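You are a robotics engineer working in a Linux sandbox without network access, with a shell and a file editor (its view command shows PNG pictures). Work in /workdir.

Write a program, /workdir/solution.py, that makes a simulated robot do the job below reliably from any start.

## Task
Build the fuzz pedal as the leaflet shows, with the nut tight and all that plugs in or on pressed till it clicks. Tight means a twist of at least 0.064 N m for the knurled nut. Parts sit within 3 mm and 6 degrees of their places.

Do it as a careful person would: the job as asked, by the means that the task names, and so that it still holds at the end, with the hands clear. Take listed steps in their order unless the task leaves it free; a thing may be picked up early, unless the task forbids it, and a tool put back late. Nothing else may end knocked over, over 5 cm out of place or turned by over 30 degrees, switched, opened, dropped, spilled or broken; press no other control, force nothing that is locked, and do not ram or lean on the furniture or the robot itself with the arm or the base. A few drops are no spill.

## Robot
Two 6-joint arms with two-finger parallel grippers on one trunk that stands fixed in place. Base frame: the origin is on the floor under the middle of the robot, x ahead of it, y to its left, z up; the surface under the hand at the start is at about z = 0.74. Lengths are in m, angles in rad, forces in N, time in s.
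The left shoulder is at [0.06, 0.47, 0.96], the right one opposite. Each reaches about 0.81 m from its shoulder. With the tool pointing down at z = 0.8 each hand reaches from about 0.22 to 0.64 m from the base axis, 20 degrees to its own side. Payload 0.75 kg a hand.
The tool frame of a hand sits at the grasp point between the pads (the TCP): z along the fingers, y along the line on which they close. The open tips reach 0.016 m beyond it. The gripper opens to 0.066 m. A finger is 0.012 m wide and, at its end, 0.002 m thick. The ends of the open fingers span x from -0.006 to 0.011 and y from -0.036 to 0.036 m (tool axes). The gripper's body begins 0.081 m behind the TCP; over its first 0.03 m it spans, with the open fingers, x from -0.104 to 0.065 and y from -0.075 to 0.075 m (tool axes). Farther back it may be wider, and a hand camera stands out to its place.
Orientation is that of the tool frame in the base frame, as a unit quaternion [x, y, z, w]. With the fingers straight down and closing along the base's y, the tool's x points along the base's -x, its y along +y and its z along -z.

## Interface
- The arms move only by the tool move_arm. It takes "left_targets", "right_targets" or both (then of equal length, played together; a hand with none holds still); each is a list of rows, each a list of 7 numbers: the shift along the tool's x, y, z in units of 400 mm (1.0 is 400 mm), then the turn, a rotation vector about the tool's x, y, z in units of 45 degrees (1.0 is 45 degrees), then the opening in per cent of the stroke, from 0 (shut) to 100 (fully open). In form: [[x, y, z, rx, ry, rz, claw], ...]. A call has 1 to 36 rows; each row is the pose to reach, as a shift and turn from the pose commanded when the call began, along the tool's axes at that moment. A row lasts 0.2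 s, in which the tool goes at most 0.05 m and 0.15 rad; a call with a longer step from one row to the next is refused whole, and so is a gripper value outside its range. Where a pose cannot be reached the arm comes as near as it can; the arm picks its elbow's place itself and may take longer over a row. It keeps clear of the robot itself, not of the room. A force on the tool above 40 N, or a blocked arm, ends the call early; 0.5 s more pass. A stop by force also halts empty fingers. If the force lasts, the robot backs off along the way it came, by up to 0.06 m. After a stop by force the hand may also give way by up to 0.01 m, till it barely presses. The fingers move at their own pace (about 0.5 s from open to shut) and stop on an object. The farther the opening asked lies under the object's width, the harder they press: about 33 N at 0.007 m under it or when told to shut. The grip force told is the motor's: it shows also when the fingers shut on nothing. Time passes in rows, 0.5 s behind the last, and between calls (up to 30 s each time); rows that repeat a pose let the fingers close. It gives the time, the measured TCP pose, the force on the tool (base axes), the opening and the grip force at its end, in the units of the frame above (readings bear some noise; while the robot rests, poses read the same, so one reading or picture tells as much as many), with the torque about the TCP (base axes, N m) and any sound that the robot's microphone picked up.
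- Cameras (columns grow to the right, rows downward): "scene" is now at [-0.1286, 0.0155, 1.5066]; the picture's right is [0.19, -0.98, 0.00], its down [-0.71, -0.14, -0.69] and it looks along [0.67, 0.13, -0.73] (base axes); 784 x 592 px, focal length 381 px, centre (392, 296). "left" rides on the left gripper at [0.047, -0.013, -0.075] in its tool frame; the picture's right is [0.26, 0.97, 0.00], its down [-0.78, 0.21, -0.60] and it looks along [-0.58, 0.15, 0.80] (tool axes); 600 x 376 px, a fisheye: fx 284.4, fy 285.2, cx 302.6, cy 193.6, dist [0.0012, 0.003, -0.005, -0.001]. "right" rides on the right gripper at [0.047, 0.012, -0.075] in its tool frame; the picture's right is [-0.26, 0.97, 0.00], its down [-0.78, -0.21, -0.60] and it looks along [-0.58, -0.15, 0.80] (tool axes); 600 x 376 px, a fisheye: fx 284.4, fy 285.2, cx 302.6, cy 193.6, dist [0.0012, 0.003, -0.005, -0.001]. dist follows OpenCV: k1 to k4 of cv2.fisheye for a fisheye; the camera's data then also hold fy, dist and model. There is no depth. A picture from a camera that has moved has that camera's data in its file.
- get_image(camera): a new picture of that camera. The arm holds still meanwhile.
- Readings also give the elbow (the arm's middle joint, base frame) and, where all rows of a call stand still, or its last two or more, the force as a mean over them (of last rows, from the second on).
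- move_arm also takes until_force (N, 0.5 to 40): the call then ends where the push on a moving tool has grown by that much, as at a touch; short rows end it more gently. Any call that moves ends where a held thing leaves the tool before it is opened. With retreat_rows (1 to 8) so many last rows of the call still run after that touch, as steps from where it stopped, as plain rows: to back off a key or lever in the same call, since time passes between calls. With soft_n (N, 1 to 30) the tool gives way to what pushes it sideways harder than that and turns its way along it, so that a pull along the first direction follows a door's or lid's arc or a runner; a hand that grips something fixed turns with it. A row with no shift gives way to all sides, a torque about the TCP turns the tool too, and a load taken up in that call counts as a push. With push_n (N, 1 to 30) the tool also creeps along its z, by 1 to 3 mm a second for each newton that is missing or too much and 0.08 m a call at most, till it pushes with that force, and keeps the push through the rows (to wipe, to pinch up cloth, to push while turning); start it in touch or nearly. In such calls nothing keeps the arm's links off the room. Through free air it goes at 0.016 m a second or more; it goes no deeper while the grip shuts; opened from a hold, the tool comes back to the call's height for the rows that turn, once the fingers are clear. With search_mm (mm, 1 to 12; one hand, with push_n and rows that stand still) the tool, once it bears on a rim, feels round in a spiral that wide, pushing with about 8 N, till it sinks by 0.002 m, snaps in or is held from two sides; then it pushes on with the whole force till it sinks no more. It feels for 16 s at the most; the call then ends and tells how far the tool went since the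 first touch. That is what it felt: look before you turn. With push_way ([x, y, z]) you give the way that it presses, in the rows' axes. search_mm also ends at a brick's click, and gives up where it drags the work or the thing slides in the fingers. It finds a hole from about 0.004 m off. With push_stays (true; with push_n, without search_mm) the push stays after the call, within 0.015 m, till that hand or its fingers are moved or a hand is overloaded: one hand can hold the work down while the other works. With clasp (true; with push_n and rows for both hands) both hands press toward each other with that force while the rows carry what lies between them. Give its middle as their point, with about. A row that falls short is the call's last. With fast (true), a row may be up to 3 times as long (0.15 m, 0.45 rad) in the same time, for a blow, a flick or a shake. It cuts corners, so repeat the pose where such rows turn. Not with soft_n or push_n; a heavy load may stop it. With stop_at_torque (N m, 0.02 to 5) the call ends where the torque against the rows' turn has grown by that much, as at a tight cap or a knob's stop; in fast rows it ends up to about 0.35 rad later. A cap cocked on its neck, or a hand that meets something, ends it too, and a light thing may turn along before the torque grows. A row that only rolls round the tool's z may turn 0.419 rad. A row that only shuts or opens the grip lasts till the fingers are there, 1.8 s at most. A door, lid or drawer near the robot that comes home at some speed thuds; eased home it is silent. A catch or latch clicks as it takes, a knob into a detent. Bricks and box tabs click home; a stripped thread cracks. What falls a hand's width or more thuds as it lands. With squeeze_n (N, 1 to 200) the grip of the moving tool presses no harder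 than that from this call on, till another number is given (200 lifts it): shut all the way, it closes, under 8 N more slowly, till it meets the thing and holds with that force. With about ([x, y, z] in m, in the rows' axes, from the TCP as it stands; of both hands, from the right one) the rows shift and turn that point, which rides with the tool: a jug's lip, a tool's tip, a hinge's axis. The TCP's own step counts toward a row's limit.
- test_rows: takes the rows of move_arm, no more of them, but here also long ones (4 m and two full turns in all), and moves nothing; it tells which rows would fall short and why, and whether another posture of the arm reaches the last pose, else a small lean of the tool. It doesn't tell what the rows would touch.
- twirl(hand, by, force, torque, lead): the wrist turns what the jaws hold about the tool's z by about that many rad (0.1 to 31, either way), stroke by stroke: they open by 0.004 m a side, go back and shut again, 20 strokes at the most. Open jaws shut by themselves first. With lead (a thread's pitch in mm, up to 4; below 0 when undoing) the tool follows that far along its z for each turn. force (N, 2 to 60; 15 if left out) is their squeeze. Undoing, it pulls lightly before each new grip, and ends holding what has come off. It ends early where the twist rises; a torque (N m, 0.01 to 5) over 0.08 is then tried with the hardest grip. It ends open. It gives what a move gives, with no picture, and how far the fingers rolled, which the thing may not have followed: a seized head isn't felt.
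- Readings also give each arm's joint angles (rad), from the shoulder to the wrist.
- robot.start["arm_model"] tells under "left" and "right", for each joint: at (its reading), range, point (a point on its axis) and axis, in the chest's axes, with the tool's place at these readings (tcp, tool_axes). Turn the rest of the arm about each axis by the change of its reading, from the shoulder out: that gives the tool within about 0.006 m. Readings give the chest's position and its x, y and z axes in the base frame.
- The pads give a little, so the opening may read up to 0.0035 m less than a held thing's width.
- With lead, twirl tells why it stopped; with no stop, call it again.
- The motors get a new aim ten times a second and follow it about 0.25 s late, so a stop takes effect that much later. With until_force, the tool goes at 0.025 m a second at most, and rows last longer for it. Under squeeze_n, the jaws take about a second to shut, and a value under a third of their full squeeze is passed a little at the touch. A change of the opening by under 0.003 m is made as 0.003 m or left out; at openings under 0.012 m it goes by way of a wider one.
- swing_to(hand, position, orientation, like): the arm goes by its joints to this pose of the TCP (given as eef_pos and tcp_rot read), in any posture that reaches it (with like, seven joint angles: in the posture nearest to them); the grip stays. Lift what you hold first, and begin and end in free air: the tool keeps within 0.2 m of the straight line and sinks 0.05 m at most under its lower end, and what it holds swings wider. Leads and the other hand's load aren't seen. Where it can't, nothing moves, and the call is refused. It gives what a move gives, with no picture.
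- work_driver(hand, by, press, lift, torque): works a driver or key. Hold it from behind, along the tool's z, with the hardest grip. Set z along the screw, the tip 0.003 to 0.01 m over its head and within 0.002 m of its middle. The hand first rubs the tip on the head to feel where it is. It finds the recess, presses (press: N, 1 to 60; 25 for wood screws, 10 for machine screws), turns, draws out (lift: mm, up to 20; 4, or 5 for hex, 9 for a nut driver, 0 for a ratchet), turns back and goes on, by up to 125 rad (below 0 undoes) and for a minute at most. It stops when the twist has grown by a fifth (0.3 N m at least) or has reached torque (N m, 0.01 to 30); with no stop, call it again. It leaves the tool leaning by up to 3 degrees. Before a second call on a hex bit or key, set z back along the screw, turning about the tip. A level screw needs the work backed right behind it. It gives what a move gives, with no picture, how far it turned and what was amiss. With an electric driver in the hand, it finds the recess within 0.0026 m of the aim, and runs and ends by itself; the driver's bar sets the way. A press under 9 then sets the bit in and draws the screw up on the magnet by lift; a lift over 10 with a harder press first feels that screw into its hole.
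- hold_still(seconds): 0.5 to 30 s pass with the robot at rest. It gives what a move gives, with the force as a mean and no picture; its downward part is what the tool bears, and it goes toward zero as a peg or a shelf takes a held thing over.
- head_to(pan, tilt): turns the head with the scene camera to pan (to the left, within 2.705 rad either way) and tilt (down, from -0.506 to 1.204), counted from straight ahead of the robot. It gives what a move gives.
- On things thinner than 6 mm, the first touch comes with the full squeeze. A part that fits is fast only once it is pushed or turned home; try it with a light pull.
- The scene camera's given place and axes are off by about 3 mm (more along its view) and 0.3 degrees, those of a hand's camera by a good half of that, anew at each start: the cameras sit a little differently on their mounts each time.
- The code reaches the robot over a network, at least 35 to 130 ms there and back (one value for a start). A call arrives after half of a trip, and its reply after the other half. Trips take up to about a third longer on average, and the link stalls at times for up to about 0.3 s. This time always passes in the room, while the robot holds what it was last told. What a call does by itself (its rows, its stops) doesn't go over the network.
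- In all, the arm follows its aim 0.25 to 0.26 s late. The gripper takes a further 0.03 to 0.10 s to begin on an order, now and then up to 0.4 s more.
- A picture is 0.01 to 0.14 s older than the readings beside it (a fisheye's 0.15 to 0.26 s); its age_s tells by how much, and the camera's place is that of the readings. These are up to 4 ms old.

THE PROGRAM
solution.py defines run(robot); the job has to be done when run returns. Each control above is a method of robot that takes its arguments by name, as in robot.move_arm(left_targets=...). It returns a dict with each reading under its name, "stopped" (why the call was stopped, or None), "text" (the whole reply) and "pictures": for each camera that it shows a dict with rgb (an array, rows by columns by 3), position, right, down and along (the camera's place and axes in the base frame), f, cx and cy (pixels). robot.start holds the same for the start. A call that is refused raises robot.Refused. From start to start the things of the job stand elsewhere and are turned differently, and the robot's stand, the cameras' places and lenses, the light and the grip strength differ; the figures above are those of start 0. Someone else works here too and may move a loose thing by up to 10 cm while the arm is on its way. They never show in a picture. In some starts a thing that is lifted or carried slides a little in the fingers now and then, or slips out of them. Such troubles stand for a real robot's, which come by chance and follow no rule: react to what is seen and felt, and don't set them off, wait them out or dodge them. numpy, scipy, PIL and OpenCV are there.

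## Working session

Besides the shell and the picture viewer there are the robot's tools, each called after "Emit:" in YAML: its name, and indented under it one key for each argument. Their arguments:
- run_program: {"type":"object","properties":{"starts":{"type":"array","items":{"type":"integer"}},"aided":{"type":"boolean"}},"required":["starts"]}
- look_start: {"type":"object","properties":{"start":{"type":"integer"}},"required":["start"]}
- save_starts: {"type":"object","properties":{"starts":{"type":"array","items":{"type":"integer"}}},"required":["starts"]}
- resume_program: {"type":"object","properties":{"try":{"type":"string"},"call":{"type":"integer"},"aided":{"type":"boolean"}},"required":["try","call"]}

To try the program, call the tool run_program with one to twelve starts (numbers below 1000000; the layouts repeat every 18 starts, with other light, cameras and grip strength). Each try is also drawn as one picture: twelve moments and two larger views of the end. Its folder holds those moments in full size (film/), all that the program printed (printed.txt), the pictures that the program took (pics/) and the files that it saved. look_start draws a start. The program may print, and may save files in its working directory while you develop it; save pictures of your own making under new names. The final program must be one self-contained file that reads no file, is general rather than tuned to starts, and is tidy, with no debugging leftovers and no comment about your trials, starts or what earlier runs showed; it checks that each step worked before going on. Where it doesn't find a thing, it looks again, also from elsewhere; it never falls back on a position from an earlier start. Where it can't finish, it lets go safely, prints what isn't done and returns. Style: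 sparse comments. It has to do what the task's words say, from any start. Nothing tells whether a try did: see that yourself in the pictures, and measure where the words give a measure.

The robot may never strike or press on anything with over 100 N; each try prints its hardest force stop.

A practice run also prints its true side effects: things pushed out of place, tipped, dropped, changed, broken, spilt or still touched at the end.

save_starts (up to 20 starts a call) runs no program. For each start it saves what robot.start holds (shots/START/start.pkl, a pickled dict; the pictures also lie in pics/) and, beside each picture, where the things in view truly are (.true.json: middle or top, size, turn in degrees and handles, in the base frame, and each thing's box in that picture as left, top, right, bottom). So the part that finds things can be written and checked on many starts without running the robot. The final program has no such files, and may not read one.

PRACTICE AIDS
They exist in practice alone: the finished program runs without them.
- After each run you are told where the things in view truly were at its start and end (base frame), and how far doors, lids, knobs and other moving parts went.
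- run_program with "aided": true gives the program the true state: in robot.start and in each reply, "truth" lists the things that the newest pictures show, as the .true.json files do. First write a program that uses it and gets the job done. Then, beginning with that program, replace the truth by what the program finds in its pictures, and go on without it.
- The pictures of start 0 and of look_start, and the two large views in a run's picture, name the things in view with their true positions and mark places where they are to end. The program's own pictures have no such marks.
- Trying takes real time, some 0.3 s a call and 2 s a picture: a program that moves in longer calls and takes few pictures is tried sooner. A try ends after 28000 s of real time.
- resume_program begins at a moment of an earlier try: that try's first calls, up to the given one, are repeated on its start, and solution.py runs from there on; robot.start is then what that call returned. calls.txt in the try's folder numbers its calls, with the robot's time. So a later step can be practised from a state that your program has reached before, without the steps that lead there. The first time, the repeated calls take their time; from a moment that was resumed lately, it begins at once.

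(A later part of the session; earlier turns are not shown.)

```bash
cd /workdir; cat src/a_geom.py src/b_model.py src/c_parts.py
```

```text
"""Builds the fuzz pedal with two arms, steering by models of the parts fitted to the camera pictures."""
import copy
import itertools
import re
from contextlib import contextmanager, suppress
from functools import cache, cached_property
from math import atan2, cos, hypot, pi, sin
from operator import itemgetter

import cv2
import numpy as np
from scipy import ndimage
from scipy.spatial import ConvexHull
from scipy.spatial.transform import Rotation

MM = 1e-3
DEG = pi / 180
TABLE = 0.74
UP = np.array([0.0, 0.0, 1.0])
HANDS = ("left", "right")
SCORE = itemgetter(0)


# ---------------------------------------------------------------- geometry

def unit(v):
    v = np.asarray(v, float)
    return v / (np.linalg.norm(v, axis=-1, keepdims=True) + 1e-12)


def rot(v):
    return cv2.Rodrigues(np.array(v, float))[0]


def rotvec(R):
    return Rotation.from_matrix(R).as_rotvec()


def rot_x(a):
    return np.array([[1, 0, 0], [0, cos(a), -sin(a)], [0, sin(a), cos(a)]])


def rot_y(a):
    return np.array([[cos(a), 0, sin(a)], [0, 1, 0], [-sin(a), 0, cos(a)]])


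def rot_z(a):
    return np.array([[cos(a), -sin(a), 0], [sin(a), cos(a), 0], [0, 0, 1]])


def pose(p=(0, 0, 0), R=np.eye(3)):
    T = np.eye(4)
    T[:3, :3], T[:3, 3] = R, p
    return T


def inv(T):
    return pose(-T[:3, :3].T @ T[:3, 3], T[:3, :3].T)


def apply(T, points):
    return np.asarray(points) @ T[:3, :3].T + T[:3, 3]


def nudge(T, d):
    """T shifted by d[:3] and turned by d[3:] about its own origin, in the parent's axes."""
    return pose(T[:3, 3] + d[:3], rot(d[3:]) @ T[:3, :3])


def offset(T, ref):
    """The nudge that takes ref to T."""
    return np.r_[T[:3, 3] - ref[:3, 3], rotvec(T[:3, :3] @ ref[:3, :3].T)]


def raised(T, dz):
    return nudge(T, np.array([0, 0, dz, 0, 0, 0]))


def withdrawn(T, distance):
    """A tool pose moved upward in the plane of its pads."""
    return nudge(T, np.r_[unit(UP - T[:3, 1] * T[2, 1]) * distance, 0, 0, 0])


def heading(v):
    return np.arctan2(v[1], v[0])


def wrap(a):
    return (a + pi) % (2 * pi) - pi


def ramp(x, low, high):
    return np.clip((x - low) / (high - low), 0, 1)


def angle_between(a, b):
    return np.arccos(np.clip(unit(a) @ unit(b), -1, 1))


def uprighting(v):
    """The least turn that makes v point up."""
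    return rot(unit(np.cross(v, UP)) * angle_between(v, UP))


# ---------------------------------------------------------------- solid models (mm)

PALETTE = {
    "table": (130, 130, 130), "finger": (28, 26, 24), "black": (38, 38, 40), "white": (200, 197, 188),
    "steel": (140, 138, 136), "plate": (120, 118, 116), "hole": (60, 60, 60), "red": (160, 42, 36),
    "yellow": (180, 140, 35), "blue": (47, 73, 155), "purple": (95, 55, 135), "green": (35, 140, 60),
    "board": (45, 100, 58), "gold": (165, 125, 55), "brass": (160, 115, 35), "orange": (205, 100, 40),
    "teal": (32, 85, 122), "cream": (175, 165, 140), "wood": (165, 125, 80), "gap": (110, 110, 110)}
COLOURS = list(PALETTE)


class Prism:
    """A convex solid between two polygons; trust weighs its outline in fits."""

    def __init__(self, low, high, colour, trust=1.0, creases=False, rounding=0.0):
        n = len(low)
        self.colour, self.trust, self.creases, self.rounding = colour, trust, creases, rounding * MM
        self.points = np.vstack([low, high]) * MM
        faces = [[i, (i + 1) % n, (i + 1) % n + n, i + n] for i in range(n)] + [range(n), range(n, 2 * n)]
        self.centre = self.points.mean(0)
        self.radius = np.linalg.norm(self.points - self.centre, axis=1).max()
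        planes = []
        for face in faces:
            ring = self.points[list(face)]
            middle = ring.mean(0)
            normal = unit(np.cross(ring - middle, np.roll(ring, -1, 0) - middle).sum(0) / MM ** 2)
            normal *= np.sign(normal @ (middle - self.centre))
            planes.append([*normal, normal @ middle])
        self.planes = np.array(planes)
        self.edges = np.array([e for i in range(n) for e in (
            (i, (i + 1) % n, i, n), (i + n, (i + 1) % n + n, i, n + 1), (i, i + n, i, (i - 1) % n))])

    def moved(self, T):
        low, high = np.split(apply(T, self.points) / MM, 2)
        return Prism(low, high, self.colour, self.trust, self.creases, self.rounding / MM)


def box(x, y, z0, z1, wx, wy, colour, **kw):
    ring = np.array([[-1, -1], [1, -1], [1, 1], [-1, 1]]) * [wx / 2, wy / 2] + [x, y]
    return Prism(np.c_[ring, [z0] * 4], np.c_[ring, [z1] * 4], colour, **kw)


def disc(x, y, z0, z1, width, colour, top=None, sides=20, turn=np.eye(3), **kw):
    a = np.arange(sides) * 2 * pi / sides
    ring = np.c_[np.cos(a), np.sin(a)] / (1 + np.cos(pi / sides))
    return Prism(np.c_[ring * width + [x, y], [z0] * sides] @ turn.T,
                 np.c_[ring * (top or width) + [x, y], [z1] * sides] @ turn.T, colour, **kw)


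def frame(x, y, z0, z1, wx, wy, wall, rim, colour):
    """Four walls that narrow on the inside from wall to rim."""
    def side(k, width, z):
        a, b = (wy / 2, wx / 2) if k % 2 else (wx / 2, wy / 2)
        return np.array([[a, -b, z], [a, b, z], [a - width, b - width, z], [a - width, width - b, z]]) @ rot_z(k * pi / 2).T + [x, y, 0]

    return [Prism(side(k, wall, z0), side(k, rim, z1), colour) for k in range(4)]


class Model:
    """A set of prisms, packed for ray casting and for sampling its edges."""

    def __init__(self, prisms):
        self.prisms = prisms
        first = np.cumsum([0] + [len(p.points) for p in prisms])
        self.points = np.vstack([p.points for p in prisms])
        self.edges = np.vstack([p.edges[:, :2] + k for p, k in zip(prisms, first)])
        self.normals = np.vstack([p.planes[p.edges[:, 2:], :3] for p in prisms])
        self.owner = np.concatenate([[i] * len(p.edges) for i, p in enumerate(prisms)])
        most = max(len(p.planes) for p in prisms)
        self.planes = np.array([np.resize(p.planes, (most, 4)) for p in prisms])
        self.centres = np.array([p.centre for p in prisms])
        self.radii = np.array([p.radius for p in prisms])
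        self.colours = np.array([COLOURS.index(p.colour) for p in prisms])
        self.trust = np.array([p.trust for p in prisms])
        self.creases = np.array([p.creases for p in prisms])
        self.rounding = np.array([p.rounding for p in prisms])
        self.low, self.high = self.points.min(0), self.points.max(0)
        self.centre = (self.low + self.high) / 2
        self.radius = np.linalg.norm(self.points - self.centre, axis=1).max()
        self.large = self.radius > 0.04

    @cached_property
    def lattice(self):
        """Points that fill the model's bounding box."""
        axes = [np.linspace(a, b, int((b - a) / 0.012) + 2) for a, b in zip(self.low, self.high)]
        return np.stack(np.meshgrid(*axes), -1).reshape(-1, 3)

    @cached_property
    def aspects(self):
        """For directions all round, the points that show from there on an even grid, and their colours (-1: none)."""
        k = np.arange(120) + 0.5
        ways = unit(np.c_[np.cos(2.4 * k), np.sin(2.4 * k), np.tan(np.arcsin(k / 60 - 1))])
        steps = np.linspace(-1, 1, 34 if self.large else 20) * self.radius
        seen = []
        for way in ways:
            eye, across = self.centre + way, np.linalg.svd(way[None])[2][1:]
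            rays = unit(grid(steps, steps) @ across - way)
            depth, prism = self.cast(eye, rays)
            seen.append(np.c_[eye + rays * np.minimum(depth, 2)[:, None], self.colours[prism]][prism >= 0])
        most = max(len(points) for points in seen)
        seen = np.array([np.r_[points, np.full((most - len(points), 4), -1)] for points in seen])
        return ways, seen[..., :3], seen[..., 3].astype(int)

    def cast(self, origin, rays):
        """Depth and prism index (-1: none) of each ray's first hit."""
        depth, index = np.full(len(rays), np.inf), np.full(len(rays), -1)
        to = self.centres - origin
        ray, k = np.nonzero((to ** 2).sum(1) - np.maximum(rays @ to.T, 0) ** 2 < self.radii ** 2)
        if len(ray):
            gap = (self.planes[..., 3] - self.planes[..., :3] @ origin)[k]
            slope = np.einsum("nkj,nj->nk", self.planes[k, :, :3], rays[ray])
            t = gap / np.where(slope == 0, 1e-12, slope)
            enter, leave = np.where(slope < 0, t, 0).max(1), np.where(slope >= 0, t, np.inf).min(1)
            hit = np.nonzero(enter < leave)[0]
            hit = hit[np.argsort(-enter[hit])]
            depth[ray[hit]], index[ray[hit]] = enter[hit], k[hit]
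        return depth, index

    def distance(self, points):
        """How far each point lies outside the model; never more than it truly does."""
        return (np.einsum("kfj,nj->nkf", self.planes[..., :3], points) - self.planes[..., 3]).max(2).min(1)


class Placed:
    def shift(self, step):
        self.T = nudge(self.T, step)


class Body(Placed):
    """A model at a pose; it is perched if it lies or leans on other things, vouched if a search has just found it there."""

    perched = vouched = False

    def __init__(self, name, model, T):
        self.name, self.model, self.T, self.traced = name, model, T, None

    @property
    def centre(self):
        return apply(self.T, self.model.centre)

    def at(self, T):
        return Body(self.name, self.model, T)

    @property
    def points(self):
        return apply(self.T, self.model.points)

    def gap_to(self, points):
        """How far points lie beside what it covers of the table."""
        if self.traced is not self.T:
            self.traced, self.sides = self.T, ConvexHull(self.points[:, :2]).equations
        return (points[..., :2] @ self.sides[:, :2].T + self.sides[:, 2]).max(-1)

    def distance(self, points):
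        return self.model.distance(apply(inv(self.T), points))

    def top_over(self, point):
        """The highest point of the body straight over a point in it."""
        return point + UP * (0.1 - cast([self], point + 0.1 * UP, -UP[None])[0][0])


def cast(bodies, origin, rays):
    """Depth, body index and prism index of each ray's first hit."""
    depth, which, prism = np.full(len(rays), np.inf), np.full(len(rays), -1), np.full(len(rays), -1)
    for i, body in enumerate(bodies):
        to = body.centre - origin
        near = np.nonzero(to @ to - np.maximum(rays @ to, 0) ** 2 < body.model.radius ** 2)[0]
        if len(near):
            d, k = body.model.cast(apply(inv(body.T), origin), rays[near] @ body.T[:3, :3])
            nearer = d < depth[near]
            near = near[nearer]
            depth[near], which[near], prism[near] = d[nearer], i, k[nearer]
    return depth, which, prism



# ---------------------------------------------------------------- the kit (mm; +y is the pedal's knob end)

SOLID = dict(creases=True, rounding=0.4)
BOARD_Y, BOARD_Z, COVER_Z = 15.5, 14.0, 5.0
SOCKETS = {"red pot": (-13.5, 38.5, 20.8, 20.8), "yellow pot": (13.5, 38.5, 20.8, 20.8),
           "blue pot": (0, 14.5, 20.8, 20.8), "white jack": (-14.5, -9.5, 22.8, 19.8),
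           "black jack": (14.5, -9.5, 22.8, 19.8), "switch": (0, -37.5, 21.8, 21.8),
           "transistor 1": (-18.5, -37.5, 14.8, 14.8), "transistor 2": (18.5, -37.5, 14.8, 14.8)}
COVER_HOLES = [(-13.5, 54, 8), (13.5, 54, 8), (0, 30, 8), (0, -22, 12.5)]
UPRIGHT, UPSIDE_DOWN = np.eye(3), rot_x(pi)


class Hold:
    """Where fingers may pinch a part: along one of its axes or any way round (None), tips by depths under centre.

    play is by how many degrees the part may sit askew between them.
    """

    def __init__(self, centre, axis, width, depths, merit=0.0, play=1.0):
        self.centre, self.axis, self.width = np.array(centre) * MM, axis, width * MM
        self.depths, self.merit, self.play = np.array(depths) * MM, merit, play


class Part:
    """A kind of part: its model, its holds, its place on the base, and the ways it can lie on the table.

    area is that of its key colour in mm2; turns counts its equivalent turns about its axis (0: round);
    it is let go drop mm over its place, and meets what takes it entry mm over that.
    """

    def __init__(self, prisms, key, area, holds, place=(0, 0, 0), entry=0.0, yaw=0.0, turns=1, rests=(UPRIGHT,),
                 drop=0.0, clicks=True):
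        self.model, self.key, self.area, self.holds, self.turns, self.rests = Model(prisms), key, area, holds, turns, rests
        self.place, self.entry, self.drop, self.clicks = pose(np.array(place) * MM, rot_z(yaw)), entry * MM, drop * MM, clicks


def base_prisms():
    posts = [(s * 20, y) for s in (-1, 1) for y in (61.1, 30, -30.2)] + [(0, 6), (0, -22)]
    return ([box(0, 0, 0, 4.7, 60, 146, "plate", trust=0), box(0, 0, 4.7, COVER_Z, 60, 146, "steel", trust=0.4),
             box(0, 0, COVER_Z, 8, 53.8, 140.2, "plate", trust=0.3)] +
            frame(0, -54.8, 8, 12.4, 52.6, 30.5, 1.8, 1.5, "black") +
            [disc(y, -x, 8, BOARD_Z, 7.2, "brass", sides=6, turn=rot_z(pi / 2)) for x, y in posts] +
            [disc(s * 20, 30, BOARD_Z, 19.6, 3.9, "brass", top=3.4, sides=8) for s in (-1, 1)] +
            [box(25.1, -54.8 + s * 6.4, 8, 20, 0.8, 5.8, "brass", trust=0.5) for s in (-1, 1)])


def board_prisms():
    colours = {"switch": "purple", "transistor": "gold"}
    prisms = [box(0, 0, 0, 2, 52, 105, "board")]
    for name, (x, y, wx, wy) in SOCKETS.items():
        prisms += frame(x, y, 2, 5.8, wx, wy, 2.25, 1.5, colours.get(name.split()[0], name.split()[0]))
    return prisms + [disc(s * 20, 14.5, 2, 2.05, 4.8, "hole", sides=10, trust=0.5) for s in (-1, 1)]


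def cover_prisms():
    return [box(0, 0, 0, 30, 60, 146, "orange", **SOLID)] + [disc(x, y, 30, 30.05, w, "hole") for x, y, w in COVER_HOLES]


def make_kit():
    def socket(name, z=BOARD_Z + 2):
        return SOCKETS[name][0], SOCKETS[name][1] + BOARD_Y, z

    def ring(z0, z1, width, colour, **kw):
        return [disc(0, 0, z0, z1, width, colour, **kw)] + [disc(0, 0, z, z + 0.02, 12.5, "gap") for z in (z1, z0 - 0.02)]

    def square(z, width, depths, **kw):
        return [Hold((0, 0, z), axis, width, depths, **kw) for axis in (0, 1)]

    def lengthwise(length, depth):
        return [Hold((0, 0, length / 2), 2, length, [depth, depth - 2.5], -1)]

    on_side, on_face = rot_y(pi / 2), (rot_x(pi / 2), rot_x(-pi / 2))
    kit = {
        "base": Part(base_prisms(), "brass", 40,
                     [Hold((0, -3, 3.5), 0, 60, [2.5]), Hold((0, -8, 11), 1, 35.8, [2], -0.3)]),
        "battery": Part([box(-4.85, 0, 0, 17, 35.3, 26, "teal", **SOLID), box(17.65, 0, 0, 17, 9.7, 26, "cream", **SOLID),
                         box(17.5, 0, -0.05, 0.1, 9.6, 25.6, "teal", trust=0)] +
                        [box(24, s * 6.4, 5.5, 11.5, 3, 6, "steel", trust=0) for s in (-1, 1)], "teal", 900,
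                        [Hold((0, 0, 11), 1, 26, [5.5, 3]), Hold((1.5, 0, 8.5), 0, 48, [3], -1)],
                        (-1.5, -54.8, 8), 4.4, rests=(UPRIGHT, *on_face, UPSIDE_DOWN)),
        "board": Part(board_prisms(), "board", 3000,
                      [Hold((0, y, 1), 0, 52, [3.5], -abs(y) / 30) for y in (0, 14, -9)] + [Hold((0, -7, 3), 0, 52, [2], -1.5)],
                      (0, BOARD_Y, BOARD_Z), 6),
        "switch": Part([box(0, 0, 0, 15, 17, 17, "purple", **SOLID), disc(0, 0, 15, 28.5, 11.6, "steel", trust=0.3),
                        disc(0, 0, 28.5, 34.5, 7, "steel", trust=0, sides=8), disc(0, 0, 34.5, 41, 9.4, "steel", trust=0.3)],
                       "purple", 380, square(8.5, 17, [5.5, 3.5, 1.5]) + lengthwise(41, 4), socket("switch"), 3.8, turns=4,
                       rests=(rot_y(98 * DEG), UPRIGHT)),
        "cover": Part(cover_prisms(), "orange", 9000,
                      [Hold((0, y, 22), 0, 60, [8], -abs(y) / 40) for y in (0, -20, 20)] +
                      [Hold((0, 0, 15), 0, 60, [5], -0.6), Hold((0, 0, 15), 2, 30, [-18], -1)],
                      (0, 0, COVER_Z), 26, rests=(UPRIGHT, on_side), clicks=False),
        "washer": Part(ring(0, 1.6, 22, "white"), "white", 240,
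                       [Hold((0, 0, 0.8), None, 22, [depth], merit) for depth, merit in ((4, 0), (0.3, -3))],
                       socket("switch", COVER_Z + 30), 18, turns=0, drop=4.5, clicks=False),
        "nut": Part(ring(0, 8, 20.6, "black"), "black", 280, [Hold((0, 0, 4.5), None, 20.6, [3])],
                    socket("switch", COVER_Z + 33), 9.5, turns=0, rests=(UPRIGHT, on_side), drop=9.5, clicks=False),
        "cap": Part([disc(0, 0, 0, 10.6, 21, "green"), disc(0, 0, 10.6, 12.1, 21, "green", top=18.8, creases=True)],
                    "green", 380, [Hold((0, 0, 7), None, 21, [4])], socket("switch", 51), 6, turns=0, rests=(UPRIGHT, on_side))}
    for name in ("transistor 1", "transistor 2"):
        kit[name] = Part([box(0, 0, 0, 5.6, 10, 10, "gold", **SOLID), disc(0, 0, 5.6, 14, 8.8, "brass", sides=16, rounding=0.6)],
                         "gold", 150, square(5.5, 10, [4, 3]) + square(9.2, 8.8, [2], merit=-1.5, play=6) + lengthwise(14, 3),
                         socket(name), 3.8, turns=4, rests=(rot_y(93 * DEG), UPRIGHT, UPSIDE_DOWN))
    for colour, yaw in (("white", pi), ("black", 0)):
        kit[f"{colour} jack"] = Part(
            [box(0, 0, 0, 15, 18, 15, colour, **SOLID), disc(-7.5, 0, 9, 12.2, 7.6, "steel", turn=on_side, sides=10, trust=0.3),
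             disc(-7.5, 0, 12.2, 12.25, 7, "hole", turn=on_side, sides=10, trust=0.3)],
            colour, 320, [Hold((0, 0, 8), 1, 15, [5, 3, 1]), Hold((1.6, 0, 8), 0, 21.2, [5], -1)], socket(f"{colour} jack"), 3.8, yaw,
            rests=(UPRIGHT, rot_y(-pi / 2)))
    for colour in ("blue", "yellow", "red"):
        kit[f"{colour} pot"] = Part(
            [box(0, 0, 0, 14, 16, 16, colour, **SOLID), disc(0, 0, 14, 20, 7.2, "steel", sides=12, trust=0.3),
             disc(0, 0, 20, 34, 6.2, "steel", sides=12, trust=0.3)],
            colour, 340, square(8, 16, [5, 3, 1]) + lengthwise(34, 5), socket(f"{colour} pot"), 3.8, turns=4,
            rests=(on_side, UPRIGHT))
        kit[f"{colour} knob"] = Part(
            [disc(0, 0, 0, 15.2, 18.6, colour, top=16.9), disc(0, 0, 15.2, 16, 16.9, colour, top=15.4)],
            colour, 340, [Hold((0, 0, 9), None, 18.2, [7, 5, 3])], socket(f"{colour} pot", 37), 13, rests=(UPRIGHT, rot_y(93 * DEG)))
    return kit


KIT = make_kit()
STANDS = {"washer": Model([box(0, 0, -13, -10, 36, 36, "wood", trust=0.5), box(0, 0, -10, 0, 8, 28, "wood", creases=True)]),
          "board": Model([box(0, 0, -13, -10, 48, 113, "wood", trust=0.3)] +
                         [box(0, s * 38, -10, 0, 30, 8, "wood", trust=0.3, creases=True) for s in (-1, 1)])}
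ON_STAND = {name: Part(KIT[name].model.prisms + stand.prisms, KIT[name].key, KIT[name].area, [], turns=KIT[name].turns or 2)
            for name, stand in STANDS.items()}


def grid(*axes):
    return np.stack(np.meshgrid(*axes), -1).reshape(-1, len(axes))


class Mark:
    """What tells apart poses that share an outline: points of the part, and how they stand out in View.look.

    The poses are count turns about its axis, also turned over if a height is given; the points may lie depth inside it.
    """

    def __init__(self, points, measure, count, height=None, depth=1.5):
        self.points, self.measure, self.depth = np.array(points) * MM, measure, depth * MM
        sides = [pose()] + ([pose([0, 0, height * MM], UPSIDE_DOWN)] if height else [])
        self.poses = [side @ pose(R=rot_z(2 * pi * k / count)) for side in sides for k in range(count)]


def pale(look):
    return -np.hypot(look[:, 0], look[:, 1])


def dappled(look):
    return np.linalg.norm(np.diff(look[:, :3], axis=0), axis=1)


def contrast_over(least):
    return lambda look: np.abs(np.diff(look[:, 2])) - least


MARKS = {"knob": Mark(grid([0], np.linspace(2.5, 6.5, 9), [16]), pale, 120),
         "jack": Mark(grid([12], np.linspace(-5, 5, 15), [11]), contrast_over(0.055), 2),
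         "washer": Mark(np.vstack([grid([-4, 4], np.linspace(-13, 13, 14), [-2, -5, -8]), grid([-3, 0, 3], [-14, 14], [-2, -5, -8])]),
                        lambda look: -look[:, 2], 4)}
ALIKE = {"jack": (0, 90, 180, 270), "nut": (0, 180), "washer": (0, 180)}
SPOKES = [rot_z(k * pi / 4)[:, 0] * r for k in range(8) for r in (1, 7)]
UNDERSIDES = {"knob": Mark(SPOKES, contrast_over(0.25), 1, 16), "cap": Mark(SPOKES, contrast_over(0.25), 1, 12.1),
              "cover": Mark([[x, y, 29] + spoke * w / 8.5 for x, y, w in COVER_HOLES for spoke in SPOKES] +
                            [[x, 6, 18.5] + spoke[::-1] for x in (-30, 30) for spoke in SPOKES * 3],
                            dappled, 2, 30, np.repeat([60, 1.5], [4 * len(SPOKES), 6 * len(SPOKES)]))}


def finger_model(s):
    def section(x0, x1, y0, y1, z):
        return np.array([[x0, s * y0, z], [x1, s * y0, z], [x1, s * y1, z], [x0, s * y1, z]])

    a = np.arange(12) * pi / 6
    knuckle = np.c_[19.5 + 10 * np.cos(a), 0 * a, -53 + 10 * np.sin(a)]
    return Model([Prism(section(-1.7, 8.2, -0.1, 1.45, 16.6), section(-23, 20.2, 5.8, 28, -43.5), "finger"),
                  Prism(knuckle + [0, s * 6, 0], knuckle + [0, s * 25, 0], "finger", trust=0),
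                  box(3, s * 17, -90, -43, 46, 22, "finger", trust=0)])


FINGERS = {s: finger_model(s) for s in (-1, 1)}
FINGERTIP = np.array([3.25, 0, 16.6]) * MM


def fingers(gap):
    return [Body(f"finger {s}", model, pose([0, s * gap / 2, 0])) for s, model in FINGERS.items()]
```

```bash
cd /workdir; cat src/d_vision.py src/e_fit.py src/f_arm.py
```

```text
# ---------------------------------------------------------------- pictures and model fitting

def tint(rgb):
    """Two log colour ratios and the log brightness."""
    c = np.log(np.maximum(rgb, 0) + 8.0)
    return np.stack([c[..., 0] - c[..., 1], (c[..., 0] + c[..., 1]) / 2 - c[..., 2], c.mean(-1)], -1)


TINTS = tint(np.array(list(PALETTE.values()), float))
BARE, FINGER_COLOUR, BLACK, WHITE = (COLOURS.index(c) for c in ("table", "finger", "black", "white"))


def agreement(look, colour):
    """How well (-1 to 1) pixels of View.look go with a colour of the palette."""
    a, b, level = look[..., 0], look[..., 1], look[..., 2]
    name, (ta, tb, _) = COLOURS[colour], TINTS[colour]
    vivid = ramp(np.hypot(a, b), *((0.5, 0.8) if name == "orange" else (0.13, 0.33)))
    if name == "gap":
        return np.full_like(a, 0.4)
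    if hypot(ta, tb) > 0.4:
        return 2 * vivid * np.exp(-(wrap(np.arctan2(b, a) - atan2(tb, ta)) / (17 * DEG)) ** 2) - 1
    if name == "hole":
        return 2 * ramp(-level, 0, 0.6) - 1
    if name == "black":
        return 2 * ramp(-level, 0.1, 0.55) * (1 - vivid) - 1
    if name in ("white", "cream"):
        return 1.5 * ramp(level, -0.05, 0.25) * (1 - ramp(np.hypot(a, b), 0.3, 0.5)) - 0.5
    if name == "steel":
        return (1.6 * ramp(look[..., 3], 0.03, 0.12) - 0.6) * (1 - vivid) - 0.3 * vivid
    return 0.4 - 1.4 * vivid


class View(Placed):
    """A picture with its camera's pose T; riders are bodies given in the camera's frame."""

    def __init__(self, picture, balance=(1.0, 1.0, 1.0)):
        axes = np.array([picture[k] for k in ("right", "down", "along")], float).T
        self.T = pose(picture["position"], Rotation.from_matrix(axes).as_matrix())
        self.focal = np.array([picture["f"], picture.get("fy", picture["f"])])
        self.middle = np.array([picture["cx"], picture["cy"]]) - 0.5
        self.dist = picture.get("dist")
        self.picture, self.raw, self.balance = picture, picture["rgb"], np.float32(balance)
        self.size = np.array(self.raw.shape[1::-1])
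        self.riders, self.others = [], []

    def bend(self, theta):
        k = self.dist
        return 1 + theta ** 2 * (k[0] + theta ** 2 * (k[1] + theta ** 2 * (k[2] + theta ** 2 * k[3])))

    def project(self, points):
        x = (np.asarray(points) - self.T[:3, 3]) @ self.T[:3, :3]
        if self.dist is None:
            return self.middle + self.focal * x[..., :2] / np.maximum(x[..., 2:], 1e-3)
        r = np.hypot(x[..., 0], x[..., 1])[..., None] + 1e-12
        theta = np.minimum(np.arctan2(r, x[..., 2:]), 1.6)
        return self.middle + self.focal * x[..., :2] / r * theta * self.bend(theta)

    def rays(self, uv):
        x = (np.asarray(uv, float) - self.middle) / self.focal
        if self.dist is None:
            return unit(np.concatenate([x, np.ones_like(x[..., :1])], -1)) @ self.T[:3, :3].T
        r = theta = np.hypot(x[..., 0], x[..., 1])[..., None] + 1e-12
        for _ in range(3):
            theta = r / self.bend(theta)
        return np.concatenate([x / r * np.sin(theta), np.cos(theta)], -1) @ self.T[:3, :3].T

    def on_level(self, uv, z):
        rays = self.rays(uv)
        return self.T[:3, 3] + rays * (z - self.T[2, 3]) / np.minimum(rays[..., 2:], -1e-3)

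    def inside(self, uv, margin=3):
        ok = ((uv > margin) & (uv < self.size - 1 - margin)).all(-1)
        return ok if self.dist is None else ok & (np.linalg.norm(uv - self.middle, axis=-1) < 0.97 * self.focal[0] - margin)

    def sample(self, uv):
        uv = np.float32(uv)
        x0, y0 = np.clip(uv.reshape(-1, 2).min(0) - 3, 0, self.size - 4).astype(int)
        x1, y1 = np.maximum(uv.reshape(-1, 2).max(0) + 4, [x0 + 4, y0 + 4]).astype(int)
        return cv2.remap(np.float32(self.raw[y0:y1, x0:x1]), uv[..., 0] - np.float32(x0), uv[..., 1] - np.float32(y0),
                         cv2.INTER_CUBIC, borderMode=cv2.BORDER_REPLICATE) * self.balance

    def blockers(self):
        return [b.at(self.T @ b.T) for b in self.riders] + self.others

    @cached_property
    def clear(self):
        """The pixels that show neither the lens's rim nor the fingers."""
        uv = np.stack(np.meshgrid(np.arange(1.5, self.size[0], 4), np.arange(1.5, self.size[1], 4)), -1)
        free = cast(self.riders, np.zeros(3), self.rays(uv.reshape(-1, 2)) @ self.T[:3, :3])[1] < 0
        free = cv2.erode(np.uint8(free.reshape(uv.shape[:2]) & self.inside(uv, 0)), np.ones((3, 3), np.uint8))
        return cv2.resize(free, tuple(self.size), interpolation=cv2.INTER_NEAREST) > 0

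    @cached_property
    def look(self):
        """Per pixel: two colour ratios, brightness against the table nearby, and roughness."""
        look = tint(cv2.GaussianBlur(np.float32(self.raw), (0, 0), 0.6) * self.balance)
        level = look[::4, ::4, 2]
        grey = np.float32(self.clear[::4, ::4] & (np.hypot(look[::4, ::4, 0], look[::4, ::4, 1]) < 0.2))
        weight, spread = grey, 0.022 * self.focal[0] / max(self.T[2, 3] - TABLE, 0.12) / 4
        for _ in range(3):
            table = (cv2.GaussianBlur(level * weight, (0, 0), spread) + 5e-3) / (cv2.GaussianBlur(weight, (0, 0), spread) + 1e-3)
            weight = grey / (1 + ((level - table) / 0.15) ** 4)
        level = look[..., 2].copy()
        look[..., 2] -= cv2.resize(table, tuple(self.size))
        return np.dstack([look, cv2.GaussianBlur(np.abs(level - cv2.GaussianBlur(level, (0, 0), 2)), (0, 0), 0.8)])

    def colours_at(self, bodies, uv):
        """Depth, body index, prism index and colour index that the models predict at these pixels."""
        bodies = list(bodies) + self.blockers()
        depth, which, prism = cast(bodies, self.T[:3, 3], self.rays(uv))
        colour = np.full(len(uv), BARE)
        for i in np.unique(which[which >= 0]):
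            colour[which == i] = bodies[i].model.colours[prism[which == i]]
        return depth, which, prism, colour


class Outline:
    """Points on the edges of a body that a view can see, with the colours expected on either side."""

    def __init__(self, view, body, scene, spacing=2.5):
        self.view, self.body, model = view, body, body.model
        eye = apply(inv(body.T), view.T[:3, 3])
        facing = np.einsum("efj,ej->ef", model.normals, eye - model.points[model.edges[:, 0]]) > 0
        sharp = (model.normals[:, 0] * model.normals[:, 1]).sum(1) < 0.7
        crease = facing.all(1) & sharp & model.creases[model.owner]
        edge = np.nonzero((facing[:, 0] != facing[:, 1]) | crease)[0]
        ends = view.project(apply(body.T, model.points))[model.edges[edge]]
        length = np.minimum(np.linalg.norm(ends[:, 1] - ends[:, 0], axis=1), 500) + 1e-9
        total = np.cumsum(length)
        along = np.arange(spacing / 2, total[-1], spacing)
        k = np.searchsorted(total, along)
        edge, share = edge[k], 1 - (total[k] - along) / length[k]
        a, b = model.points[model.edges[edge]].transpose(1, 0, 2)
        points = a + (b - a) * share[:, None]
        world = apply(body.T, points)
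        uv = view.project(world)
        outward = model.normals[edge].sum(1)
        grazing = unit(np.where(crease[edge, None], outward, np.cross(b - a, points - eye)))
        grazing *= np.sign((grazing * outward).sum(1))[:, None]
        rounded = points + (model.rounding[model.owner] * sharp)[edge, None] * (grazing - outward)
        normal = unit(view.project(apply(body.T, points + (b - a) * 0.01)) - uv)[:, ::-1] * [1, -1]
        inward = view.project(apply(body.T, points + (model.centres[model.owner[edge]] - points) * 0.01)) - uv
        normal *= -np.sign((normal * inward).sum(1))[:, None]
        keep = np.nonzero(view.inside(uv))[0]
        edge, share, points, world, uv, normal = (v[keep] for v in (edge, share, rounded, world, uv, normal))
        n = len(uv)
        scene = [body] + [s for s in scene if s.name != body.name]
        depth, which, prism, colour = view.colours_at(scene, np.vstack([uv - 0.4 * normal, uv + 0.9 * normal]))
        range_ = np.linalg.norm(world - view.T[:3, 3], axis=1)
        crease = crease[edge]
        keep = (which[:n] == 0) & (prism[:n] == model.owner[edge]) & (colour[n:] != FINGER_COLOUR)
        keep &= (crease | (colour[:n] != colour[n:])) & ((depth[n:] > range_ * 0.985) | (which[n:] == 0))
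        keep &= model.trust[model.owner[edge]] > 0
        self.edge, self.share, self.points, self.normal = (v[keep] for v in (edge, share, points, normal))
        self.uv = view.project(apply(body.T, self.points))
        self.inner, self.outer = colour[:n][keep], colour[n:][keep]
        self.trust = model.trust[model.owner[self.edge]] * np.where(crease[keep], 0.5, 1.0)

    def responses(self, reach, shift=0.0):
        """Offsets along the normals, the gradient there, and how well it fits the expected change of colour."""
        t = np.arange(-reach - 1.5, reach + 1.6, 0.5)
        line = (self.uv + shift)[:, None] + t[:, None] * self.normal[:, None]
        side = self.normal[:, None, ::-1] * [0.8, -0.8]
        rgb = self.view.sample(np.vstack([line - side, line, line + side])).reshape(3, *line.shape[:2], 3).mean(0)
        gradient = np.linalg.norm(rgb[:, 4:-2] - rgb[:, 2:-4], axis=-1)
        level = rgb.mean(-1)
        strength = gradient / (20 + (level[:, 6:] + level[:, :-6]) / 2)
        look = tint(rgb) * [1, 1, 0.3]
        change = look[:, :-6] - look[:, 6:]
        expected = (TINTS[self.inner] - TINTS[self.outer]) * [1, 1, 0.3]
        agree = np.einsum("ntc,nc->nt", change, unit(expected)) / (np.linalg.norm(change, axis=-1) + 0.03)
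        coloured = np.linalg.norm(expected[:, :2], axis=1) > 0.3
        dark = (self.inner == BLACK) != (self.outer == BLACK)
        floor = np.where(coloured, 0.0, np.where(dark, 0.3, 0.8))[:, None]
        return t[3:-3], gradient, np.clip(1.4 * agree, floor, 1) * strength ** 2 / (strength ** 2 + 0.1 ** 2)

    def match(self, reach):
        """For each point the offset of the picture's edge, and the match's quality."""
        t, gradient, score = self.responses(reach + 0.5)
        peak = (gradient[:, 1:-1] >= gradient[:, :-2]) & (gradient[:, 1:-1] > gradient[:, 2:])
        merit = peak * score[:, 1:-1] * np.exp(-(t[1:-1] / reach) ** 2) * gradient[:, 1:-1] ** 0.5
        i, k = np.arange(len(merit)), merit.argmax(1) + 1
        a, b, c = gradient[i, k - 1], gradient[i, k], gradient[i, k + 1]
        self.miss = t[k] + np.clip(0.25 * (a - c) / np.minimum(a - 2 * b + c, -1e-6), -0.25, 0.25)
        self.quality = score[i, k] * (merit.max(1) > 0)

    def support(self):
        """The share of the outline that the picture confirms."""
        return (self.trust * self.quality * np.exp(-(self.miss / 0.9) ** 2)).sum() / (self.trust.sum() + 1e-9)

    def slopes(self):
        """World points, and how far each edge point moves along its normal per metre in the world."""
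        world = apply(self.body.T, self.points)
        uv = self.view.project(world)
        moved = self.view.project(world[:, None] + np.eye(3) * 1e-5) - uv[:, None]
        return world, np.einsum("nkc,nc->nk", moved, self.normal) / 1e-5, ((uv - self.uv) * self.normal).sum(1)


class Fit:
    """Moves bodies and cameras until the models' edges lie on the pictures' edges."""

    def __init__(self, scene=()):
        self.scene, self.nodes, self.priors, self.pairs, self.outlines = list(scene), [], [], [], []

    def free(self, node, shift, turn, parent=None, mean=None, axes=np.eye(3)):
        """Lets node move about mean (its pose in parent), with spreads in mm and degrees along axes."""
        if node not in self.nodes:
            self.nodes.append(node)
        if mean is None:
            mean = node.T if parent is None else inv(parent.T) @ node.T
        spread = np.r_[np.ones(3) * shift * MM, np.ones(3) * turn * DEG]
        self.priors.append((node, parent, mean, np.kron(np.eye(2), axes.T) / spread[:, None]))
        return self

    def see(self, views, bodies):
        self.pairs += itertools.product(views, bodies)
        return self

    def trace(self, reach):
        bodies = list({b.name: b for b in self.scene + [b for _, b in self.pairs]}.values())
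        self.outlines = [Outline(view, body, bodies) for view, body in self.pairs]
        self.outlines = [o for o in self.outlines if len(o.uv) >= 6]
        for outline in self.outlines:
            outline.match(reach)

    def columns(self, node):
        return slice(6 * self.nodes.index(node), 6 * self.nodes.index(node) + 6)

    def edge_rows(self, outline, scale):
        world, slope, moved = outline.slopes()
        nodes = [node for node in (outline.body, outline.view) if node in self.nodes]
        J = np.hstack([np.c_[slope, np.cross(world - node.T[:3, 3], slope)] * (1 if node is outline.body else -1)
                       for node in nodes])
        miss = outline.miss - moved
        weight = outline.trust * outline.quality / (1 + (miss / scale) ** 2) ** 2
        weight /= 0.45 ** 2 * (1 + weight.sum() / 200)
        return np.r_[tuple(self.columns(node) for node in nodes)], J, miss, weight

    def prior_rows(self, node, parent, mean, root):
        base = np.eye(4) if parent is None else parent.T
        turn = base[:3, :3].T
        J = np.zeros((6, 6 * len(self.nodes)))
        J[:, self.columns(node)] = np.kron(np.eye(2), turn)
        if parent in self.nodes:
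            block = -np.kron(np.eye(2), turn)
            block[:3, 3:] = turn @ np.cross(np.eye(3), node.T[:3, 3] - base[:3, 3])
            J[:, self.columns(parent)] = block
        return root @ J, -root @ offset(inv(base) @ node.T, mean)

    def normal_equations(self, scale):
        H, g = np.zeros((6 * len(self.nodes),) * 2), np.zeros(6 * len(self.nodes))
        for prior in self.priors:
            J, miss = self.prior_rows(*prior)
            H, g = H + J.T @ J, g + J.T @ miss
        for outline in self.outlines:
            k, J, miss, weight = self.edge_rows(outline, scale)
            # Blur swells or shrinks a whole outline alike; that must not pass for a change of distance.
            swell, total = J.T @ weight, weight.sum() + 1 / 0.15 ** 2
            H[np.ix_(k, k)] += (J.T * weight) @ J - np.outer(swell, swell) / total
            g[k] += J.T @ (weight * miss) - swell * (weight @ miss) / total
        return H, g

    def step(self, scale):
        self.information, g = self.normal_equations(scale)
        step = np.linalg.solve(self.information, g)
        for node in self.nodes:
            node.shift(step[self.columns(node)])

    def solve(self, reaches=(4, 2.5, 1.5, 1.5)):
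        for reach in reaches:
            self.trace(reach)
            for scale in (1.0, 0.7, 0.55):
                self.step(scale * reach)
        self.trace(1.5)
        return self

    def support(self, body=None, view=None):
        chosen = [o for o in self.outlines if body in (None, o.body) and view in (None, o.view)]
        return sum(o.support() * o.trust.sum() for o in chosen) / (sum(o.trust.sum() for o in chosen) + 4)


def best_shift(outlines, reach):
    """The shift in the picture, in pixels, that lays these outlines of one view best on its edges."""
    steps = np.arange(-reach, reach + 0.1)
    shifts = np.stack(np.meshgrid(steps, steps), -1).reshape(-1, 2)
    total, count = np.zeros(len(shifts)), 1e-9
    for outline in outlines:
        t, _, score = outline.responses(1.5 * reach)
        k = np.rint((outline.normal @ shifts.T - t[0]) * 2).astype(int)
        total += outline.trust @ np.take_along_axis(score, k, 1)
        count += outline.trust.sum()
    total = total / count - 0.1 * (shifts ** 2).sum(1) / reach ** 2
    return shifts[total.argmax()]



# ---------------------------------------------------------------- arms

UPPER_ARM, UPPER_ARM_BEND, FOREARM, HAND_LENGTH = hypot(0.05955, 0.3), atan2(0.05955, 0.3), 0.3, 0.1997
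WRIST_TO_TOOL = np.array([[0, 0, 1.0], [0, 1, 0], [-1, 0, 0]])
JOINT_LOW = np.array([-3.0, -1.7, 0.42, -2.2, 0.2, -2.95])
JOINT_HIGH = np.array([3.0, 1.17, 2.9, 2.2, 2.1, 2.95])
DOWN = np.diag([-1.0, 1, -1])
STROKE = 0.066
STIFFNESS = np.array([43, 265, 227, 26, 90, 10])


class Trouble(Exception):
    """Something did not go as planned."""


class Slid(Trouble):
    """The load no longer sits as it was gripped."""


class Stuck(Exception):
    """The job cannot go on."""


class Linkage:
    """An arm's kinematics, and what is known of the errors in its readings."""

    def __init__(self, hand, mount):
        self.hand, self.side = hand, 1 if hand == "right" else -1
        self.shoulder = np.array([0.06, -0.47 * self.side, 0.96])
        self.mount, self.offsets, self.balance = mount, np.zeros(6), np.ones(3)

    def shift(self, step):
        self.offsets = self.offsets + step

    def forward(self, q):
        R = rot_z(self.side * q[0]) @ rot_y(q[1])
        p = self.shoulder + R @ [0.05955, 0, 0.3]
        R = R @ rot_y(q[2] - pi / 2)
        p = p + R[:, 0] * FOREARM
        R = R @ rot_x(self.side * q[3]) @ rot_y(q[4]) @ rot_x(self.side * q[5])
        return pose(p + R[:, 0] * HAND_LENGTH, R @ WRIST_TO_TOOL)

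    def joints(self, T):
        """The joint angles for a tool pose, or for each of a list of them."""
        T = np.asarray(T)
        x, y, z = (T[..., :3, 3] - T[..., :3, 2] * HAND_LENGTH - self.shoulder).T
        span = np.clip(np.sqrt(x * x + y * y + z * z), 0.05, UPPER_ARM + FOREARM - 1e-6)
        lift = np.arctan2(np.hypot(x, y), z) - np.arccos((UPPER_ARM ** 2 + span ** 2 - FOREARM ** 2) / (2 * UPPER_ARM * span))
        bend = np.arccos((span ** 2 - UPPER_ARM ** 2 - FOREARM ** 2) / (2 * UPPER_ARM * FOREARM))
        turn = np.arctan2(y, x)
        forearm = Rotation.from_euler("ZY", np.array([turn, lift + bend - pi / 2]).T)
        W = (forearm.inv().as_matrix() @ T[..., :3, :3] @ WRIST_TO_TOOL.T).T
        return np.array([self.side * turn, lift - UPPER_ARM_BEND, bend + UPPER_ARM_BEND,
                         self.side * np.arctan2(W[0, 1], -W[0, 2]), np.arctan2(np.hypot(W[0, 1], W[0, 2]), W[0, 0]),
                         self.side * np.arctan2(W[1, 0], W[2, 0])]).T

    def leeway(self, T):
        """How far the joints are from their limits at a pose; below zero it is out of reach."""
        q = self.joints(T) - self.offsets
        return np.minimum(q - JOINT_LOW, JOINT_HIGH - q).min(-1)

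    def jacobian(self, q, rider=np.eye(4)):
        T = self.forward(q) @ rider
        return np.array([offset(self.forward(q + d * 1e-6) @ rider, T) * 1e6 for d in np.eye(6)]).T

    def route(self, start, end):
        """Tool poses on the way between two, by the joints; what the hand holds is kept level if they allow it."""
        poses = [self.forward(q) for q in np.linspace(self.joints(start), self.joints(end), 40)]
        ups = [P[:3, :3] @ up for P, up in zip(poses, np.linspace(start[2, :3], end[2, :3], 40))]
        level = [pose(P[:3, 3], uprighting(up) @ P[:3, :3]) for P, up in zip(poses, ups)]
        smooth = np.abs(np.diff(self.joints(level), axis=0)).max() < 0.2
        return level if smooth and self.leeway(level).min() >= min(self.leeway([start, end]).min() - 0.01, 0) else poses

    def camera(self, read):
        return self.forward(read + self.offsets) @ self.mount

    def view(self, picture, read, gap):
        view = View(picture, self.balance)
        view.arm, view.read, view.gap = self, read, gap
        self.refresh(view)
        return view

    def refresh(self, view):
        view.T, view.balance = self.camera(view.read), np.float32(self.balance)
        view.riders = [finger.at(inv(self.mount) @ finger.T) for finger in fingers(view.gap)]


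def hull_points():
    def rings(low, high, shares, across):
        u, v = np.meshgrid(np.linspace(0, 1, across[0]), np.linspace(0, 1, across[1]))
        mix = np.stack([(1 - u) * (1 - v), u * (1 - v), u * v, (1 - u) * v], -1).reshape(-1, 4)
        return np.vstack([mix @ (low + (high - low) * share) for share in shares])

    blade = rings(*np.split(FINGERS[1].prisms[0].points, 2), np.linspace(0, 1, 14) ** 1.5, (5, 2))
    carrier = rings(*np.split(box(3, 17, -50, -81, 52, 22, "finger").points, 2), (0, 1), (5, 2))
    face = grid(np.linspace(-104, 65, 12), np.linspace(-75, 75, 11), [-81]) * MM
    face = face[np.abs(face[:, 1]) < np.interp(face[:, 0], [-0.104, -0.042, 0.037, 0.065], [0.036, 0.076, 0.076, 0.046])]
    rim = face[ConvexHull(face[:, :2]).vertices]
    wrist = [rot_z(a * DEG) @ [0.055, 0, z] for a in range(0, 360, 45) for z in (-0.14, -0.17, -0.2)]
    return np.vstack([blade, carrier]), face, np.vstack([rim, rim - [0, 0, 0.03], wrist, [[-0.11, 0, -0.13]]])


FINGER_HULL, PALM_HULL, WRIST_HULL = hull_points()


def hull(gap):
    """Points on the outside of a hand, in its tool frame."""
    return np.vstack([(FINGER_HULL + [0, gap / 2, 0]) * [1, s, 1] for s in (-1, 1)] + [PALM_HULL, WRIST_HULL])


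class Arm(Linkage):
    """Drives one arm, leaning against each joint's friction and learning how far it droops."""

    def __init__(self, robot, hand, readings, sounds):
        self.robot, self.hand, self.readings, self.sounds = robot, hand, readings, sounds
        super().__init__(hand, inv(self.reported) @ View(readings["pictures"][hand]).T)
        self.aim, self.aim_known = self.read, False
        self.droop, self.lean = np.zeros(6), np.zeros(6)
        self.opening, self.load = STROKE, None

    def reading(self, name):
        return np.array(self.readings[f"{self.hand}_{name}"], float)

    @property
    def reported(self):
        return pose(self.reading("eef_pos"), Rotation.from_quat(self.reading("tcp_rot")).as_matrix())

    @property
    def read(self):
        return self.joints(self.reported)

    @property
    def tool(self):
        return self.forward(self.read + self.offsets)

    @property
    def gap(self):
        return float(self.reading("finger_gap"))

    def call(self, name, **arguments):
        try:
            reply = getattr(self.robot, name)(**arguments)
        except self.robot.Refused as refusal:
            raise Trouble(f"{name} was refused ({refusal})") from refusal
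        self.readings.update(reply)
        self.sounds += re.findall(r"\w+", " ".join(re.findall(r"heard:(.*)", reply["text"])))
        return reply

    def send(self, aims, **options):
        """Plays joint aims as rows."""
        rows, aims = [], np.clip(aims, JOINT_LOW - 0.1, JOINT_HIGH + 0.045)
        for before, after in zip([self.aim, *aims], aims):
            poses = [self.forward(q) for q in np.linspace(before, after, 5)]
            step = 4 * np.linalg.norm([offset(a, b).reshape(2, 3) for a, b in zip(poses[1:], poses)], axis=2).max(0)
            count = int(max(step / [0.046, 0.14])) + 1
            rows += list(np.linspace(before, after, count + 1)[1:])
        for part in np.array_split(np.array(rows), (len(rows) + 35) // 36):
            start = inv(self.forward(self.aim))
            steps = [offset(start @ self.forward(aim), np.eye(4)) / np.repeat([0.4, pi / 4], 3) for aim in part]
            targets = [[*step.tolist(), 100 * self.opening / STROKE] for step in steps]
            reply = self.call("move_arm", **{f"{self.hand}_targets": targets}, **options)
            self.aim = part[-1]
            if reply["stopped"] or "out of reach" in reply["text"]:
                self.aim, self.aim_known = self.read, False
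                raise Trouble(reply["stopped"] or "a pose was out of reach")

    def aim_for(self, q, step):
        self.lean = np.clip(self.lean + step / 0.001, -1, 1)
        return q - self.offsets + self.droop + self.lean * np.array([5.3, 8.5 + 8.5 * abs(q[1]), 7.5, 3, 2, 4.5]) * 1e-3

    def paced(self, path, stride):
        """Rows along a path of joint angles that start and end gently."""
        poses = [self.forward(q) for q in path]
        steps = np.array([offset(a, b) for a, b in zip(poses[1:], poses)])
        costs = np.maximum(np.linalg.norm(steps[:, :3], axis=1) / stride, np.linalg.norm(steps[:, 3:], axis=1) / 0.12)
        costs = np.r_[0, np.cumsum(costs + 1e-9)]
        count = int(costs[-1] + 1.7)
        marks = np.minimum((np.arange(count) + 0.5) / max(count - 1, 0.5), 1) * costs[-1]
        return list(np.array([np.interp(marks, costs, joint) for joint in np.transpose(path)]).T)

    def straight(self, start, end):
        return self.joints([nudge(start, offset(end, start) * share) for share in np.linspace(0, 1, 9)])

    def follow(self, rows, learn=0.8):
        aims = [self.aim_for(q, q - before) for before, q in zip([self.read + self.offsets] + rows, rows)]
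        self.send(aims + aims[-1:])
        miss = (rows[-1] - self.offsets - self.read) * (np.abs(self.lean) > 0.9)
        self.droop = np.clip(self.droop + learn * miss * [1, 1, 1, 0.75, 0.6, 0.75], -0.05, 0.05)

    def line(self, T, stride=0.025, learn=0.8):
        self.follow(self.paced(self.straight(self.tool, T), stride), learn)

    def descend(self, T, heights):
        """Comes down over T in small steps, each of which trims the last one's miss; gives the miss sideways."""
        for height in heights:
            self.line(raised(T, height), 0.004, 0.4)
        return np.linalg.norm(self.miss(T)[:2])

    def anchor(self):
        """Makes the robot's command equal to the aim again."""
        T = self.forward(self.aim)
        with suppress(Trouble):
            self.call("swing_to", hand=self.hand, position=T[:3, 3].tolist(),
                      orientation=Rotation.from_matrix(T[:3, :3]).as_quat().tolist(), like=self.reading("joint angles").tolist())
            self.aim_known = True

    def feel(self):
        """Feels round in a small spiral for the hole that the load has missed."""
        self.call("move_arm", **{f"{self.hand}_targets": [[0] * 7] * 3}, push_n=6, search_mm=2.5,
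                  push_way=(-self.tool[2, :3]).tolist())
        self.aim, self.aim_known, self.lean = self.read + self.droop, False, np.zeros(6)
        self.anchor()

    def miss(self, T):
        """From the fingertips to where they would be at T."""
        return apply(T, FINGERTIP) - apply(self.tool, FINGERTIP)

    def press(self, force):
        """Aims the joints so that the fingertips push straight down from where they are."""
        q = self.read + self.offsets
        give = -force * self.jacobian(q, pose(FINGERTIP))[2] / STIFFNESS
        self.lean = np.zeros(6)
        aim = self.aim_for(q, give * [0, 1, 1, 0, 0, 0]) + give
        self.send([*np.linspace(self.aim, aim, 5)[1:], aim])

    def relax(self):
        """Stops pushing, where the hand is."""
        self.lean = np.zeros(6)
        self.send([self.read + self.droop] * 2)

    def grip(self, opening):
        self.opening = min(opening, STROKE)
        self.send([self.aim] * 2)

    def roll(self, angle, pivot):
        """Turns clockwise about a point of the tool, by the wrist alone; gives the twist that this takes."""
        start, aims = self.read + self.offsets, []
        centre = apply(self.forward(start), pivot)
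        for share in np.linspace(0, 1, int(abs(angle) / 0.13) + 2)[1:]:
            q = start + np.eye(6)[5] * self.side * angle * share
            q[3:5] += np.linalg.solve(self.jacobian(q, pose(pivot))[:2, 3:5], (centre - apply(self.forward(q), pivot))[:2])
            aims.append(self.aim + q - start)
        self.send(aims + aims[-1:])
        return -self.reading("moment") @ self.tool[:3, 2]

    def look(self):
        return self.view(self.call("get_image", camera=self.hand)["pictures"][self.hand], self.read, self.gap)
```

```bash
cd /workdir; ls runs/061_start91 | head -30; grep -A60 "===== nut" runs/061_start91/log.txt | cut -c1-420 | grep -E "NUT|twists|^ +[-0-9]|pop|snap|PUSH" | head -60
```

```text
calls.txt
ck158.pkl
ck202.pkl
ck309.pkl
ck331.pkl
ck369.pkl
ck426.pkl
ck476.pkl
ck515.pkl
ck552.pkl
ck582.pkl
ck59.pkl
ck616.pkl
ck655.pkl
ck72.pkl
ck857.pkl
ck880.pkl
ck905.pkl
ck931.pkl
ck95.pkl
ck971.pkl
film
film.png
im0000.png
im0001.png
im0002.png
im0003.png
im0004.png
im0005.png
im0006.png
NUT 0.0 6.0 gap 0.0198 [-0.22  0.08 -0.54]
   [667 move_arm] heard: pop
   twists [0.03 0.06 0.08 0.05] [ 0.22 -0.72 -1.84] 0.0198
   [672 move_arm] heard: snap
NUT 0.75 5.3 gap 0.0195 [0.76 0.5  0.77]
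   [685 move_arm] heard: pop
   twists [0.09 0.06 0.09 0.05] [ 0.21  0.6  -0.67] 0.0191
NUT 1.5 5.6 gap 0.0198 [1.55 0.8  1.12]
```

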